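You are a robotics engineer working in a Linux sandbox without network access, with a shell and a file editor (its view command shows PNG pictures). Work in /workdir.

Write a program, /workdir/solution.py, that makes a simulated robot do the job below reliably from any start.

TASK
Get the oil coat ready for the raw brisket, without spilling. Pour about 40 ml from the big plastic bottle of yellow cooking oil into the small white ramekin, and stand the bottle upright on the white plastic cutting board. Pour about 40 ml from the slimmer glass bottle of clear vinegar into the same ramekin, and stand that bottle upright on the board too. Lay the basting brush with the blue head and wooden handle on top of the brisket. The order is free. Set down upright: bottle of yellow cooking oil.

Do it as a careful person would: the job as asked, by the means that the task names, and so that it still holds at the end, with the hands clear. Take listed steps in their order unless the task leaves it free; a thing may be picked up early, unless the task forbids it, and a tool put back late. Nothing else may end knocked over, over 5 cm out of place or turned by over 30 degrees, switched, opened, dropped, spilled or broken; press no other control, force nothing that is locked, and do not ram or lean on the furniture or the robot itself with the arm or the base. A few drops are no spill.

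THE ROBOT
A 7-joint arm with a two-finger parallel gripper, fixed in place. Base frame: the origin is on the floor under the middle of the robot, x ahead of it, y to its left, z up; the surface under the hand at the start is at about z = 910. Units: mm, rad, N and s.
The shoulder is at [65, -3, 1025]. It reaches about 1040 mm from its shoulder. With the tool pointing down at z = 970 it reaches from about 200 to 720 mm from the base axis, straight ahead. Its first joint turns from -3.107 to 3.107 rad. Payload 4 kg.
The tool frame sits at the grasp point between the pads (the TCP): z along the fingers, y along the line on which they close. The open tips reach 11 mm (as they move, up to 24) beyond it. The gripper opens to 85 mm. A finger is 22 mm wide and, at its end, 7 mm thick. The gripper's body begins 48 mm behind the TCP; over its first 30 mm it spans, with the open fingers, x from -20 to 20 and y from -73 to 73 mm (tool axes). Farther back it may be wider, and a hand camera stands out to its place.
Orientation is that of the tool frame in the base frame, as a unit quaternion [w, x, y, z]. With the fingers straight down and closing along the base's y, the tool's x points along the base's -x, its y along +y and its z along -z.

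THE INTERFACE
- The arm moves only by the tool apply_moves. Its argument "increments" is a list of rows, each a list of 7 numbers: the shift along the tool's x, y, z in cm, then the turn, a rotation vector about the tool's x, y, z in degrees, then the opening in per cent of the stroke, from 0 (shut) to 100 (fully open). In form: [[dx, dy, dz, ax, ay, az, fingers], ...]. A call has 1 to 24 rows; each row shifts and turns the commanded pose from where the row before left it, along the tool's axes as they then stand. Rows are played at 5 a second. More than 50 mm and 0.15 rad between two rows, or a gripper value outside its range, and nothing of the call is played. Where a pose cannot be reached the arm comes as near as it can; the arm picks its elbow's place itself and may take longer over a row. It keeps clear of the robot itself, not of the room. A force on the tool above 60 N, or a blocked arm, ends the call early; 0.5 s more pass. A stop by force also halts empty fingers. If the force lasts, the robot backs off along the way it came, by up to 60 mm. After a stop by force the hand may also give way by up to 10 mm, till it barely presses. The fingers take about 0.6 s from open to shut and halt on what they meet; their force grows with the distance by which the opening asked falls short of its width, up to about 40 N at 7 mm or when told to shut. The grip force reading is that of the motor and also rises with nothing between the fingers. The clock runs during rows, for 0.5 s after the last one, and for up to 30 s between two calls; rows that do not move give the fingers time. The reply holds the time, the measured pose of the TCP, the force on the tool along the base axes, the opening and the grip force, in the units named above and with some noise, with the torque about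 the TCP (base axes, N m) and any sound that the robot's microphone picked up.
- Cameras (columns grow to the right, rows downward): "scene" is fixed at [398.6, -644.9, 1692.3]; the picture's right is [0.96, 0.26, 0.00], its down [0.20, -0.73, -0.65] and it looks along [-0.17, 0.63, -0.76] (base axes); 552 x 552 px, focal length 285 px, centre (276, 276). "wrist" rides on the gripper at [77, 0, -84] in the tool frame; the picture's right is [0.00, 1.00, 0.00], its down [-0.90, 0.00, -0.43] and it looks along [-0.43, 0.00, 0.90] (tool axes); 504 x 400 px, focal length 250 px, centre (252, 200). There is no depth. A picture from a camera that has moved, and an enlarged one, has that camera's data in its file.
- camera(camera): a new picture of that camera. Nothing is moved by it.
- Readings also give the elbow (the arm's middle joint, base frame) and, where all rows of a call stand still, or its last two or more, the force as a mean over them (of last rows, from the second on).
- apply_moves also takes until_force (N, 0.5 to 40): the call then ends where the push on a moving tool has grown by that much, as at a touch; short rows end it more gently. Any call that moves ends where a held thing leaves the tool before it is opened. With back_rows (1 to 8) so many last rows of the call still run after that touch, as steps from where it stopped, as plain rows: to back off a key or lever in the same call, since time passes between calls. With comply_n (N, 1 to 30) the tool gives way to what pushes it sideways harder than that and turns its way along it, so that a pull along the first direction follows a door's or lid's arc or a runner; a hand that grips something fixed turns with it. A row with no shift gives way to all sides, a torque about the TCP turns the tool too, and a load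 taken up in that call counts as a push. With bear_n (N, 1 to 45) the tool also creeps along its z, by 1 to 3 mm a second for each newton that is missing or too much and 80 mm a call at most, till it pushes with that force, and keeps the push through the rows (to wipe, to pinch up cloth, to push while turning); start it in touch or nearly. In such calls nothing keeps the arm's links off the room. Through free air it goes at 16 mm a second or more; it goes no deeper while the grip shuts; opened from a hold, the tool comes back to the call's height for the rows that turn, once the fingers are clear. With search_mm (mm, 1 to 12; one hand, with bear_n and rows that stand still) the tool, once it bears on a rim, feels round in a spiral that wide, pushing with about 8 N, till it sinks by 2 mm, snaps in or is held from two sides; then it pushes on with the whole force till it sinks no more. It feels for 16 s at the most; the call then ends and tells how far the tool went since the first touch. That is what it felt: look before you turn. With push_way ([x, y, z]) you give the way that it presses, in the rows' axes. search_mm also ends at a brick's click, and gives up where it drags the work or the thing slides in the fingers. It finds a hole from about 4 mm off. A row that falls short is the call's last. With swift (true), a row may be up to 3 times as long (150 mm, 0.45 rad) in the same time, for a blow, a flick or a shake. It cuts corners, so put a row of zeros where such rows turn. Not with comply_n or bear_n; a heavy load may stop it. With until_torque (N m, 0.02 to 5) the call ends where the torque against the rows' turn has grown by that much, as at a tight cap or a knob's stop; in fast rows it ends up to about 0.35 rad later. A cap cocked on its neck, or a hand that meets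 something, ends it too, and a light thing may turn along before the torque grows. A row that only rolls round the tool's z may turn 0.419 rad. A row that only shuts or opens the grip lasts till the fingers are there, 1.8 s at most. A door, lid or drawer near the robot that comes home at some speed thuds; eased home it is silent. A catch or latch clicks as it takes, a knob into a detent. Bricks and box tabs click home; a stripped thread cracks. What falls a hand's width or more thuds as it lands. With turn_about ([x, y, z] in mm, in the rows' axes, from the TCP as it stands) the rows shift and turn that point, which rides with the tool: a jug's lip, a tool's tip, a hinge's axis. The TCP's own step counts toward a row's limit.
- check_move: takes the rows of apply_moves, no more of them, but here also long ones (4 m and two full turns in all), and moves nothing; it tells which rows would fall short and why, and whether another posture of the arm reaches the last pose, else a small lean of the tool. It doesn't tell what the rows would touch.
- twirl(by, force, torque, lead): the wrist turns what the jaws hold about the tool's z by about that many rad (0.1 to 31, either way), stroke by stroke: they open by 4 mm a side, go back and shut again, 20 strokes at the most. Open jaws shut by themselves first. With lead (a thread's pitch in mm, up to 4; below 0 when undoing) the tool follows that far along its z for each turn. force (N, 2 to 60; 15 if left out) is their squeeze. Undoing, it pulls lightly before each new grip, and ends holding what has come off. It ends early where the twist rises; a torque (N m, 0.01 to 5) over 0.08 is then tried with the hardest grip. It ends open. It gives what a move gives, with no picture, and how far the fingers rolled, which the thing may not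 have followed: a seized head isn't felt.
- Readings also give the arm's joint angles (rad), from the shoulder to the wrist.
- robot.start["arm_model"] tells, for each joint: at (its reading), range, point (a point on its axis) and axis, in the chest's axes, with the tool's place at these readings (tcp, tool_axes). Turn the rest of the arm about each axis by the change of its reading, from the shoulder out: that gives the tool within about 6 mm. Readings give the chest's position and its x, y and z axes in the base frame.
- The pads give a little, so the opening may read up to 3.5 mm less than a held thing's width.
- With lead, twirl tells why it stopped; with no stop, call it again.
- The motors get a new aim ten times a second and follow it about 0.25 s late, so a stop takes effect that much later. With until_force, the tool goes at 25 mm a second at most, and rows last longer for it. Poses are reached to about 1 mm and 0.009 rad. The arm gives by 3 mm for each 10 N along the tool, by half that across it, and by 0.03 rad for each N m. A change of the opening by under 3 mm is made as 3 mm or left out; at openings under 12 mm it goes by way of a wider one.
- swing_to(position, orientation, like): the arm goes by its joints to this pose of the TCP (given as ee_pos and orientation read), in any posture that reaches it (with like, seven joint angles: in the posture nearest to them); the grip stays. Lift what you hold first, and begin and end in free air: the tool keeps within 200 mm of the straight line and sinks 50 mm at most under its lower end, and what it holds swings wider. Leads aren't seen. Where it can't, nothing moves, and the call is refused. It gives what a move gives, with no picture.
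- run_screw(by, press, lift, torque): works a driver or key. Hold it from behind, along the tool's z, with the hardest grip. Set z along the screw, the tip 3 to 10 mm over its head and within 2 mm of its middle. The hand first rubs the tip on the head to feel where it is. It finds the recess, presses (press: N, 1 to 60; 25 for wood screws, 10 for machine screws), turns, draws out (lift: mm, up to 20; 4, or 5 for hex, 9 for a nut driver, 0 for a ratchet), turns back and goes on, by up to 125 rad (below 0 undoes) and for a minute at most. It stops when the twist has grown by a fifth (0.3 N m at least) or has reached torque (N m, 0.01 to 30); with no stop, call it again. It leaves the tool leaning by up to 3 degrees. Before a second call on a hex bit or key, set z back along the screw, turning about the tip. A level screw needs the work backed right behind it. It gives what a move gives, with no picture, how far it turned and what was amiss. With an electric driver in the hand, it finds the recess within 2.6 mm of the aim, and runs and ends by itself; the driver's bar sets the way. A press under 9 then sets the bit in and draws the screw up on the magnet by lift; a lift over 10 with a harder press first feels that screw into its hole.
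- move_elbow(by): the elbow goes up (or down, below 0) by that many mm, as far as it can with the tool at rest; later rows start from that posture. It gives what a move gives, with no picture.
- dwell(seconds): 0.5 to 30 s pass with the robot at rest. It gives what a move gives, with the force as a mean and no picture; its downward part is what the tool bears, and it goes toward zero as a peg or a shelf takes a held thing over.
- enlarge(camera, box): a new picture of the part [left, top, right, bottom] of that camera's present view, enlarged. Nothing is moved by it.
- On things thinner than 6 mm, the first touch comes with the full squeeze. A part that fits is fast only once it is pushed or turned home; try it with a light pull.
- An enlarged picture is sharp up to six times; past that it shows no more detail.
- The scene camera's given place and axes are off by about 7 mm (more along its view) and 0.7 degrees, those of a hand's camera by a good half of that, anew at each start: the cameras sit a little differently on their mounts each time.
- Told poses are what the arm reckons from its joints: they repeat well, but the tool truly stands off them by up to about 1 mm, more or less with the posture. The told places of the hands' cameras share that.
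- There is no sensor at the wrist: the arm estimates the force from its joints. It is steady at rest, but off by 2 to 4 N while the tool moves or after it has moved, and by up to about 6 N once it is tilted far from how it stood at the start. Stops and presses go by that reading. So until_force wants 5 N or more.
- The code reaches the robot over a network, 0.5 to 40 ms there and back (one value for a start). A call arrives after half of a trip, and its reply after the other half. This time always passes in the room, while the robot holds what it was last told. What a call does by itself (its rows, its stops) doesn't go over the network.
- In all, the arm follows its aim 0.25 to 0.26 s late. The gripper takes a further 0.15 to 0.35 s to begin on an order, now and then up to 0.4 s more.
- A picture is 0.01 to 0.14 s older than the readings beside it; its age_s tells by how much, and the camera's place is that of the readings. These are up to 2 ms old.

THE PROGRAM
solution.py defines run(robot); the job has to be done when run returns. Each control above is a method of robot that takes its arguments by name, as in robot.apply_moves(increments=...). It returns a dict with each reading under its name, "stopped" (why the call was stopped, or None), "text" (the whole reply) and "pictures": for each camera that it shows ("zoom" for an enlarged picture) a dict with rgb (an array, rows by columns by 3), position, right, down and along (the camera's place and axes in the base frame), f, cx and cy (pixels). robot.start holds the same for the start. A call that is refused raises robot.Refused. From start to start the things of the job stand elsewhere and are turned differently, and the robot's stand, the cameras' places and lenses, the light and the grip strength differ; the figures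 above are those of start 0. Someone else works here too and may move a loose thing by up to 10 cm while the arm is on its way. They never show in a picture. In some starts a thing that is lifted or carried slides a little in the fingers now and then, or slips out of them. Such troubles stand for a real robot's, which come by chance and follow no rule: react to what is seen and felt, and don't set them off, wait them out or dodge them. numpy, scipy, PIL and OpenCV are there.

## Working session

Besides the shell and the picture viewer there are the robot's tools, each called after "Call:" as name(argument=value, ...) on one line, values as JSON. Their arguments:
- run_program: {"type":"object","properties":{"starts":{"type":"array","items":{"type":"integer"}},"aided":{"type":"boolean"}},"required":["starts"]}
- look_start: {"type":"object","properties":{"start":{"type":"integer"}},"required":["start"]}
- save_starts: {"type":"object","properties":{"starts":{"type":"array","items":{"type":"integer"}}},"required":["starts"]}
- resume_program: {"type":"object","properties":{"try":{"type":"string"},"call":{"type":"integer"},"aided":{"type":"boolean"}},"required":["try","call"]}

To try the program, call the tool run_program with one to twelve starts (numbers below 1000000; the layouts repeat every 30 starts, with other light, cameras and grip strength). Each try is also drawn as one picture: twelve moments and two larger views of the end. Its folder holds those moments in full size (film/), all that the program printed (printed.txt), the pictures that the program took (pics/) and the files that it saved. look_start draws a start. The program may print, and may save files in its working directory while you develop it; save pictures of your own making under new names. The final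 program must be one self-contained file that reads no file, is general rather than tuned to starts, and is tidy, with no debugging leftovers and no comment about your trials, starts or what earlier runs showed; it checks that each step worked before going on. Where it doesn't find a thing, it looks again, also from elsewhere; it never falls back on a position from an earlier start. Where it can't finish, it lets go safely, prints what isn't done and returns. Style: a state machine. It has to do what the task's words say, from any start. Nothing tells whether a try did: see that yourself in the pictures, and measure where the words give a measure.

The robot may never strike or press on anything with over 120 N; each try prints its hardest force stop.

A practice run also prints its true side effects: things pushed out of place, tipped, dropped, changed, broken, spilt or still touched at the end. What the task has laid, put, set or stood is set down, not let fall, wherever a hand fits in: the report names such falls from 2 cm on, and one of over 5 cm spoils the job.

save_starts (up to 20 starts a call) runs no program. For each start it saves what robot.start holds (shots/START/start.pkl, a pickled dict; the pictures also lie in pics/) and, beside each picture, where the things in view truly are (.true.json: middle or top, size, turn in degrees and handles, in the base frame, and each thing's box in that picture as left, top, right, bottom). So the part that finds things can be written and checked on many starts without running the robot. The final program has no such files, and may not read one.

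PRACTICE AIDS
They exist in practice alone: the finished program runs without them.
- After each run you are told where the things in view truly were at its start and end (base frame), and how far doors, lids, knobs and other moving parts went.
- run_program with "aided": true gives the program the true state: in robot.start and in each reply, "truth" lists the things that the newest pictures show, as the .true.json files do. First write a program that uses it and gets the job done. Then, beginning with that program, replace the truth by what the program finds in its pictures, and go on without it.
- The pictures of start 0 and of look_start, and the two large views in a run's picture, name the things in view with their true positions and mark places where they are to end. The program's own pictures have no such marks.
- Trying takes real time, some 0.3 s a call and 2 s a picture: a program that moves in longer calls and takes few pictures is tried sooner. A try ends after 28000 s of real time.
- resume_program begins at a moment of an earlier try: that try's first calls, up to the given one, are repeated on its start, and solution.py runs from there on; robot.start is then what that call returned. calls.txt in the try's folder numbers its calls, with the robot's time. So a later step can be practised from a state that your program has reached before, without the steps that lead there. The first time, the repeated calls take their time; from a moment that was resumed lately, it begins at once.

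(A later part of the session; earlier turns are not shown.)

```bash
cd /workdir; (python3 dev/plantest.py $(seq 0 14) > /tmp/p1.txt 2>&1 &  python3 dev/plantest.py $(seq 15 29) > /tmp/p2.txt 2>&1; wait); cat /tmp/p1.txt /tmp/p2.txt
```

```text
0 | oil sw1 az75 g34 P(70 p0 h100 g14 z329) S446,543 | vin sw1 az95 g35 P(75 p13 h100 g26 z210) S333,426 | br2/2  3
1 | oil sw1 az10 g60 P(-120 p0 h100 g21 z344) S400,596 | vin sw1 az-65 g75 P(-85 p13 h100 g32 z197) S333,426 | br2/2  3
2 | VIN45 sw1 az70 g45 S399,362 z53 | oil sw2 az-40 g24 P(-90 p0 h100 g21 z254) S400,596 | vin sw1 az-45 g67 P(-75 p13 h100 g34 z170) S467,362 | br2/2  6
3 | oil sw1 az60 g62 P(65 p0 h100 g21 z329) S400,596 | vin sw1 az-30 g49 P(-50 p13 h100 g34 z170) S333,426 | br2/2  3
4 | oil sw1 az110 g23 P(110 p0 h100 g21 z480) S445,595 | vin sw2 az115 g36 P(115 p13 h100 g34 z170) S332,426 | br2/2  3
5 | oil sw1 az60 g49 P(70 p0 h100 g16 z480) S400,596 | vin sw1 az90 g35 P(80 p13 h100 g25 z197) S333,426 | br2/2  4
6 | oil sw1 az60 g49 P(70 p0 h100 g11 z480) S400,596 | vin sw1 az90 g35 P(80 p13 h100 g29 z170) S333,426 | br2/2  3
7 | oil sw1 az60 g40 P(70 p0 h100 g16 z309) S400,596 | vin sw1 az85 g29 P(80 p13 h100 g25 z197) S333,426 | br2/3  3
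8 | oil sw1 az70 g37 P(-40 p0 h100 g21 z335) S400,596 | vin sw1 az95 g34 P(50 p21 h124 g18 z261) S333,426 | br2/2  9
9 | oil sw1 az85 g41 P(70 p0 h100 g21 z308) S446,543 | vin sw1 az95 g35 P(75 p13 h100 g34 z170) S333,426 | br2/2  4
10 | oil sw1 az15 g48 P(-90 p0 h100 g18 z333) S400,596 | vin sw1 az-55 g77 P(-75 p13 h100 g34 z197) S332,426 | br2/2  3
11 | OIL45 sw2 az30 g24 S400,542 z53 | VIN45 sw2 az45 g68 S332,363 z82 | oil sw2 az-50 g92 P(-90 p0 h100 g21 z454) S400,596 | vin sw1 az-55 g38 P(-85 p13 h100 g34 z170) S332,426 | br3/2  9
12 | oil sw1 az60 g56 P(70 p0 h100 g21 z480) S354,596 | vin sw2 az90 g35 P(80 p13 h100 g34 z170) S333,426 | br2/2  3
13 | oil sw1 az60 g51 P(80 p0 h100 g21 z480) S354,596 | vin sw1 az-25 g41 P(-40 p13 h100 g34 z170) S333,426 | br2/2  3
14 | VIN45 sw1 az-40 g48 S467,553 z82 | oil sw1 az-50 g15 P(-40 p0 h100 g21 z280) S354,384 | vin sw1 az-10 g59 P(-35 p13 h100 g34 z408) S467,617 | br2/2  5
15 | VIN45 sw3 az20 g25 S400,617 z93 | oil sw1 az65 g28 P(-55 p0 h100 g21 z327) S354,384 | vin sw1 az130 g59 P(-40 p13 h100 g34 z181) S467,617 | br1/2  14
16 | VIN45 sw2 az40 g34 S400,617 z82 | oil sw2 az70 g37 P(-60 p0 h100 g17 z400) S354,384 | vin sw1 az135 g61 P(-45 p13 h100 g23 z253) S400,617 | br1/2  11
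17 | oil sw1 az15 g43 P(15 p0 h100 g21 z346) S400,596 | vin sw1 az-70 g79 P(-85 p13 h100 g34 z170) S333,426 | br2/2  4
18 | oil sw1 az60 g62 P(70 p0 h100 g21 z308) S446,543 | vin sw1 az-25 g39 P(-40 p13 h100 g34 z170) S333,617 | br2/2  3
19 | OIL45 sw2 az10 g37 S400,543 z63 | oil sw1 az60 g49 P(-35 p0 h100 g21 z454) S446,596 | vin sw1 az80 g38 P(70 p13 h100 g34 z170) S333,426 | br2/2  6
20 | oil sw1 az90 g25 P(75 p0 h100 g21 z313) S446,384 | vin sw1 az95 g35 P(80 p13 h100 g34 z170) S333,617 | br2/3  4
21 | oil sw1 az95 g56 P(110 p4 h112 g19 z330) S400,596 | vin sw1 az-15 g41 P(-35 p13 h100 g34 z170) S333,490 | br1/2  3
22 | VIN45 sw2 az45 g47 S400,617 z82 | oil sw1 az70 g37 P(-50 p0 h100 g21 z342) S354,384 | vin sw1 az135 g62 P(-35 p13 h100 g34 z286) S467,617 | br1/2  11
23 | oil sw1 az60 g64 P(75 p0 h100 g21 z480) S400,543 | vin sw1 az100 g35 P(80 p13 h100 g34 z170) S333,363 | br2/2  4
24 | oil sw1 az60 g42 P(75 p0 h100 g21 z309) S400,596 | vin sw1 az85 g35 P(85 p13 h100 g34 z170) S333,426 | br2/2  3
25 | oil sw1 az60 g60 P(75 p0 h100 g21 z374) S354,596 | vin sw1 az-25 g41 P(-45 p13 h100 g34 z170) S333,426 | br2/2  3
26 | oil sw1 az15 g49 P(15 p0 h100 g21 z480) S400,596 | vin sw1 az-65 g58 P(-80 p13 h100 g34 z170) S332,426 | br2/2  4
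27 | oil sw1 az80 g29 P(70 p0 h100 g21 z262) S446,543 | vin sw1 az-30 g29 P(-45 p13 h100 g34 z170) S400,363 | br3/3  3
28 | OIL45 sw1 az15 g38 S353,437 z77 | oil sw1 az-40 g101 P(-75 p0 h100 g21 z360) S400,596 | vin sw1 az-45 g79 P(-40 p13 h100 g34 z170) S332,426 | br2/2  6
29 | oil sw1 az60 g51 P(75 p0 h100 g19 z480) S446,543 | vin sw1 az95 g35 P(85 p13 h100 g34 z170) S333,426 | br2/2  4
```

Call:
run_program(starts=[4,8,14,11,16,28], aided=true)

```text
start 4: the program ran to its end; ended at 587 s after 468 calls; force stops 0; side effects: none; picture: runs/029_start4/film.png
truly, at the start (base frame, mm): bottle of cooking oil middle [293.0, 450.0, 1053.0], turned 105.0 degrees; rub bowl middle [317.0, 259.0, 933.0], turned 149.0 degrees; meat board top [7.0, 629.0, 921.0], turned 135.0 degrees; bottle of vinegar middle [209.0, 359.0, 1026.0], turned -137.0 degrees; basting brush middle [247.0, 601.0, 916.0], turned 135.0 degrees; raw beef brisket middle [605.0, 222.0, 932.0]; salt dial middle [488.0, 359.0, 1066.0], turned to 0.0 degrees (shut -90.0, open 120.0); green oil cap middle [378.0, 353.0, 916.0], turned 135.0 degrees; salt canister middle [488.0, 361.0, 989.0], turned 135.0 degrees; used paper towel middle [458.0, 476.0, 923.0], its own corners [[365.0, 506.0, 911.0], [412.0, 442.0, 938.0], [497.0, 513.0, 936.0], [480.0, 553.0, 910.0]], 61% lying open
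truly, at the end (base frame, mm): bottle of cooking oil middle [-71.0, 706.0, 1064.0], turned 160.0 degrees; rub bowl middle [317.0, 259.0, 933.0], turned 149.0 degrees; meat board top [7.0, 629.0, 921.0], turned 135.0 degrees; bottle of vinegar middle [9.0, 628.0, 1037.0], turned -109.0 degrees; basting brush middle [613.0, 217.0, 958.0], turned 23.0 degrees; raw beef brisket middle [605.0, 222.0, 932.0]; salt dial middle [488.0, 359.0, 1066.0], turned to 0.0 degrees (shut -90.0, open 120.0)
truly, parts that move: salt dial turns from -90 (shut) to 120 (open) degrees: 0 at the start, 0 to 0 on the way, 0 at the end; kitchen scale tare button slides from 0 (shut) to 2 (open) mm: -0 at the start, -0 to -0 on the way, -0 at the end; dial turns from 0 (shut) to 355 (open) degrees: 0 at the start, 0 to 0 on the way, 0 at the end; head of the pepper mill turns from 0 (shut) to 3600 (open) degrees: -0 at the start, -0 to -0 on the way, -0 at the end; corner drawer slides from 0 (shut) to 425 (open) mm: 0 at the start, 0 to 0 on the way, 0 at the end
poured 36 ml of oil
GRASP: the vinegar's neck is not where it should be in the hand
poured 38 ml of vinegar
CHOOSE: something is not in sight or cannot be got at
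CHOOSE: something is not in sight or cannot be got at
CHOOSE: something is not in sight or cannot be got at
Not done: stand the oil on the board

start 8: the program ran to its end; ended at 462 s after 396 calls; force stops 0; side effects: none; picture: runs/029_start8/film.png
truly, at the start (base frame, mm): bottle of cooking oil middle [426.0, 211.0, 1053.0], turned 60.0 degrees; rub bowl middle [326.0, 47.0, 933.0], turned 84.0 degrees; meat board top [350.0, 540.0, 921.0], turned 90.0 degrees; bottle of vinegar middle [340.0, 313.0, 1026.0], turned 90.0 degrees; basting brush middle [500.0, 350.0, 916.0], turned 90.0 degrees; raw beef brisket middle [485.0, -171.0, 932.0]; plastic board middle [350.0, 540.0, 915.0], turned 90.0 degrees
truly, at the end (base frame, mm): bottle of cooking oil middle [357.0, 648.0, 1064.0], turned 67.0 degrees; rub bowl middle [326.0, 47.0, 933.0], turned 84.0 degrees; meat board top [350.0, 540.0, 921.0], turned 90.0 degrees; bottle of vinegar middle [286.0, 480.0, 1037.0], turned 90.0 degrees; basting brush middle [489.0, -178.0, 958.0], turned -22.0 degrees; raw beef brisket middle [485.0, -171.0, 932.0]; salt dial middle [499.0, 8.0, 1066.0], turned to 0.0 degrees (shut -90.0, open 120.0); salt canister middle [500.0, 10.0, 989.0], turned 90.0 degrees
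truly, parts that move: salt dial turns from -90 (shut) to 120 (open) degrees: 0 at the start, 0 to 0 on the way, 0 at the end; kitchen scale tare button slides from 0 (shut) to 2 (open) mm: -0 at the start, -0 to -0 on the way, -0 at the end; dial turns from 0 (shut) to 355 (open) degrees: 0 at the start, 0 to 0 on the way, 0 at the end; head of the pepper mill turns from 0 (shut) to 3600 (open) degrees: -0 at the start, -0 to -0 on the way, -0 at the end
poured 39 ml of oil
POUR: the level in the ramekin cannot be read
poured 39 ml of vinegar
The job is done.

start 14: the program ran to its end; ended at 487 s after 489 calls; force stops 0; side effects: none; picture: runs/029_start14/film.png
truly, at the start (base frame, mm): bottle of cooking oil middle [539.0, 149.0, 1053.0], turned 122.0 degrees; rub bowl middle [463.0, -16.0, 933.0], turned 58.0 degrees; meat board top [500.0, 490.0, 921.0], turned 90.0 degrees; bottle of vinegar middle [490.0, 263.0, 1026.0], turned 90.0 degrees; basting brush middle [650.0, 300.0, 916.0], turned 90.0 degrees; raw beef brisket middle [635.0, -221.0, 932.0]; salt dial middle [649.0, -41.0, 1066.0], turned to 0.0 degrees (shut -90.0, open 120.0); salt canister middle [650.0, -40.0, 989.0], turned 90.0 degrees; green oil cap middle [567.0, 32.0, 916.0], turned 90.0 degrees; grey baking sheet middle [617.0, -228.0, 919.0], turned 89.0 degrees
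truly, at the end (base frame, mm): bottle of cooking oil middle [462.0, 383.0, 1064.0], turned 160.0 degrees; rub bowl middle [463.0, -16.0, 933.0], turned 58.0 degrees; meat board top [500.0, 490.0, 921.0], turned 90.0 degrees; bottle of vinegar middle [565.0, 615.0, 1037.0], turned 165.0 degrees; basting brush middle [637.0, -227.0, 958.0], turned -19.0 degrees; raw beef brisket middle [635.0, -221.0, 932.0]
truly, parts that move: salt dial turns from -90 (shut) to 120 (open) degrees: 0 at the start, 0 to 0 on the way, 0 at the end; kitchen scale tare button slides from 0 (shut) to 2 (open) mm: -0 at the start, -0 to -0 on the way, -0 at the end; dial turns from 0 (shut) to 355 (open) degrees: 0 at the start, 0 to 0 on the way, 0 at the end; utensil drawer slides from 0 (shut) to 385 (open) mm: 0 at the start, 0 to 0 on the way, 0 at the end
poured 41 ml of oil
poured 38 ml of vinegar
PICK_BRUSH: the held thing left the fingers
The job is done.

start 11: the program ran to its end; ended at 467 s after 400 calls; force stops 0; side effects: none; picture: runs/029_start11/film.png
truly, at the start (base frame, mm): bottle of cooking oil middle [393.0, -291.0, 1053.0], turned -144.0 degrees; rub bowl middle [273.0, -218.0, 933.0], turned 36.0 degrees; meat board top [594.0, 28.0, 921.0], turned 45.0 degrees; bottle of vinegar middle [387.0, -118.0, 1026.0], turned -119.0 degrees; basting brush middle [566.0, -212.0, 916.0], turned 45.0 degrees; raw beef brisket middle [187.0, -570.0, 932.0]; green oil cap middle [317.0, -343.0, 916.0], turned 45.0 degrees; salt canister middle [325.0, -453.0, 989.0], turned 45.0 degrees; used paper towel middle [441.0, -422.0, 923.0], its own corners [[471.0, -330.0, 911.0], [407.0, -377.0, 938.0], [478.0, -462.0, 936.0], [518.0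, -445.0, 910.0]], 61% lying open; plastic board middle [594.0, 28.0, 915.0], turned 45.0 degrees; roll of paper towels middle [609.0, -511.0, 1069.0], turned 45.0 degrees; paper towel on the roll middle [590.0, -530.0, 1066.0], its own corners [[669.0, -557.0, 930.0], [669.0, -586.0, 1200.0], [594.0, -456.0, 1201.0], [595.0, -456.0, 930.0]], 5% lying open
truly, at the end (base frame, mm): bottle of cooking oil middle [673.0, 104.0, 1064.0], turned -133.0 degrees; meat board top [594.0, 28.0, 921.0], turned 45.0 degrees; bottle of vinegar middle [507.0, 28.0, 1037.0], turned -105.0 degrees; raw beef brisket middle [187.0, -570.0, 932.0]; head of the pepper mill middle [530.0, 460.0, 1053.0], turned to -0.0 degrees (shut 0.0, open 3600.0)
truly, parts that move: salt dial turns from -90 (shut) to 120 (open) degrees: 0 at the start, 0 to 0 on the way, 0 at the end; head of the pepper mill turns from 0 (shut) to 3600 (open) degrees: -0 at the start, -0 to -0 on the way, -0 at the end; kitchen scale tare button slides from 0 (shut) to 2 (open) mm: -0 at the start, -0 to -0 on the way, -0 at the end; dial turns from 0 (shut) to 355 (open) degrees: 0 at the start, 0 to 0 on the way, 0 at the end; utensil drawer slides from 0 (shut) to 385 (open) mm: 0 at the start, 0 to 0 on the way, 0 at the end
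poured 42 ml of oil
GRASP: the vinegar's neck is not where it should be in the hand
poured 37 ml of vinegar
The job is done.

start 16: the program ran to its end; ended at 412 s after 339 calls; force stops 0; side effects: basting brush was dropped, not set down; basting brush was let fall 5 cm into its place; picture: runs/029_start16/film.png
truly, at the start (base frame, mm): bottle of cooking oil middle [426.0, 211.0, 1053.0], turned 60.0 degrees; rub bowl middle [304.0, 69.0, 933.0], turned -75.0 degrees; meat board top [350.0, 540.0, 921.0], turned 90.0 degrees; bottle of vinegar middle [340.0, 313.0, 1026.0], turned 90.0 degrees; basting brush middle [521.0, 454.0, 916.0], turned -90.0 degrees; raw beef brisket middle [485.0, -171.0, 932.0]; plastic board middle [350.0, 540.0, 915.0], turned 90.0 degrees
truly, at the end (base frame, mm): bottle of cooking oil middle [356.0, 653.0, 1064.0], turned 63.0 degrees; rub bowl middle [304.0, 69.0, 933.0], turned -75.0 degrees; meat board top [350.0, 540.0, 921.0], turned 90.0 degrees; bottle of vinegar middle [284.0, 412.0, 1037.0], turned 95.0 degrees; basting brush middle [494.0, -177.0, 958.0], turned -25.0 degrees; raw beef brisket middle [487.0, -171.0, 932.0]; salt dial middle [499.0, 9.0, 1066.0], turned to 0.0 degrees (shut -90.0, open 120.0); salt canister middle [500.0, 10.0, 989.0], turned 90.0 degrees
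truly, parts that move: salt dial turns from -90 (shut) to 120 (open) degrees: 0 at the start, 0 to 0 on the way, 0 at the end; kitchen scale tare button slides from 0 (shut) to 2 (open) mm: -0 at the start, -0 to -0 on the way, -0 at the end; dial turns from 0 (shut) to 355 (open) degrees: 0 at the start, 0 to 0 on the way, 0 at the end; head of the pepper mill turns from 0 (shut) to 3600 (open) degrees: -0 at the start, -0 to -0 on the way, -0 at the end
poured 42 ml of oil
poured 36 ml of vinegar
The job is done.

start 28: the program ran to its end; ended at 345 s after 310 calls; force stops 0; side effects: none; picture: runs/029_start28/film.png
truly, at the start (base frame, mm): bottle of cooking oil middle [518.0, 55.0, 1053.0], turned -158.0 degrees; rub bowl middle [399.0, -54.0, 933.0], turned 81.0 degrees; meat board top [771.0, 276.0, 921.0], turned 45.0 degrees; bottle of vinegar middle [603.0, 122.0, 1026.0], turned 45.0 degrees; basting brush middle [742.0, 35.0, 916.0], turned 45.0 degrees; raw beef brisket middle [363.0, -322.0, 932.0]; salt dial middle [500.0, -206.0, 1066.0], turned to 0.0 degrees (shut -90.0, open 120.0); salt canister middle [502.0, -205.0, 989.0], turned 45.0 degrees; grey baking sheet middle [345.0, -315.0, 919.0], turned 44.0 degrees; pepper lid middle [611.0, -376.0, 1039.0], turned 10.0 degrees; green oil cap middle [494.0, -96.0, 916.0], turned 45.0 degrees; jar of black pepper middle [611.0, -376.0, 977.0], turned 10.0 degrees; used paper towel middle [618.0, -175.0, 923.0], its own corners [[647.0, -83.0, 911.0], [583.0, -130.0, 938.0], [654.0, -214.0, 936.0], [695.0, -197.0, 910.0]], 61% lying open; paper towel on the roll middle [766.0, -282.0, 1066.0], its own corners [[846.0, -309.0, 930.0], [845.0, -339.0, 1200.0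], [771.0, -209.0, 1201.0], [772.0, -209.0, 930.0]], 5% lying open; roll of paper towels middle [786.0, -263.0, 1069.0], turned 45.0 degrees; utensil drawer middle [482.0, -214.0, 758.0], slid to 0.0 (shut 0.0, open 385.0)
truly, at the end (base frame, mm): bottle of cooking oil middle [847.0, 347.0, 1064.0], turned -111.0 degrees; rub bowl middle [399.0, -54.0, 933.0], turned 81.0 degrees; meat board top [771.0, 276.0, 921.0], turned 45.0 degrees; bottle of vinegar middle [674.0, 280.0, 1037.0], turned 51.0 degrees; basting brush middle [365.0, -327.0, 958.0], turned -67.0 degrees; raw beef brisket middle [364.0, -323.0, 932.0]
truly, parts that move: salt dial turns from -90 (shut) to 120 (open) degrees: 0 at the start, 0 to 0 on the way, 0 at the end; utensil drawer slides from 0 (shut) to 385 (open) mm: 0 at the start, 0 to 0 on the way, 0 at the end; kitchen scale tare button slides from 0 (shut) to 2 (open) mm: -0 at the start, -0 to -0 on the way, -0 at the end; head of the pepper mill turns from 0 (shut) to 3600 (open) degrees: -0 at the start, -0 to -0 on the way, -0 at the end; dial turns from 0 (shut) to 355 (open) degrees: 0 at the start, 0 to 0 on the way, 0 at the end
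poured 44 ml of oil
poured 38 ml of vinegar
The job is done.
```

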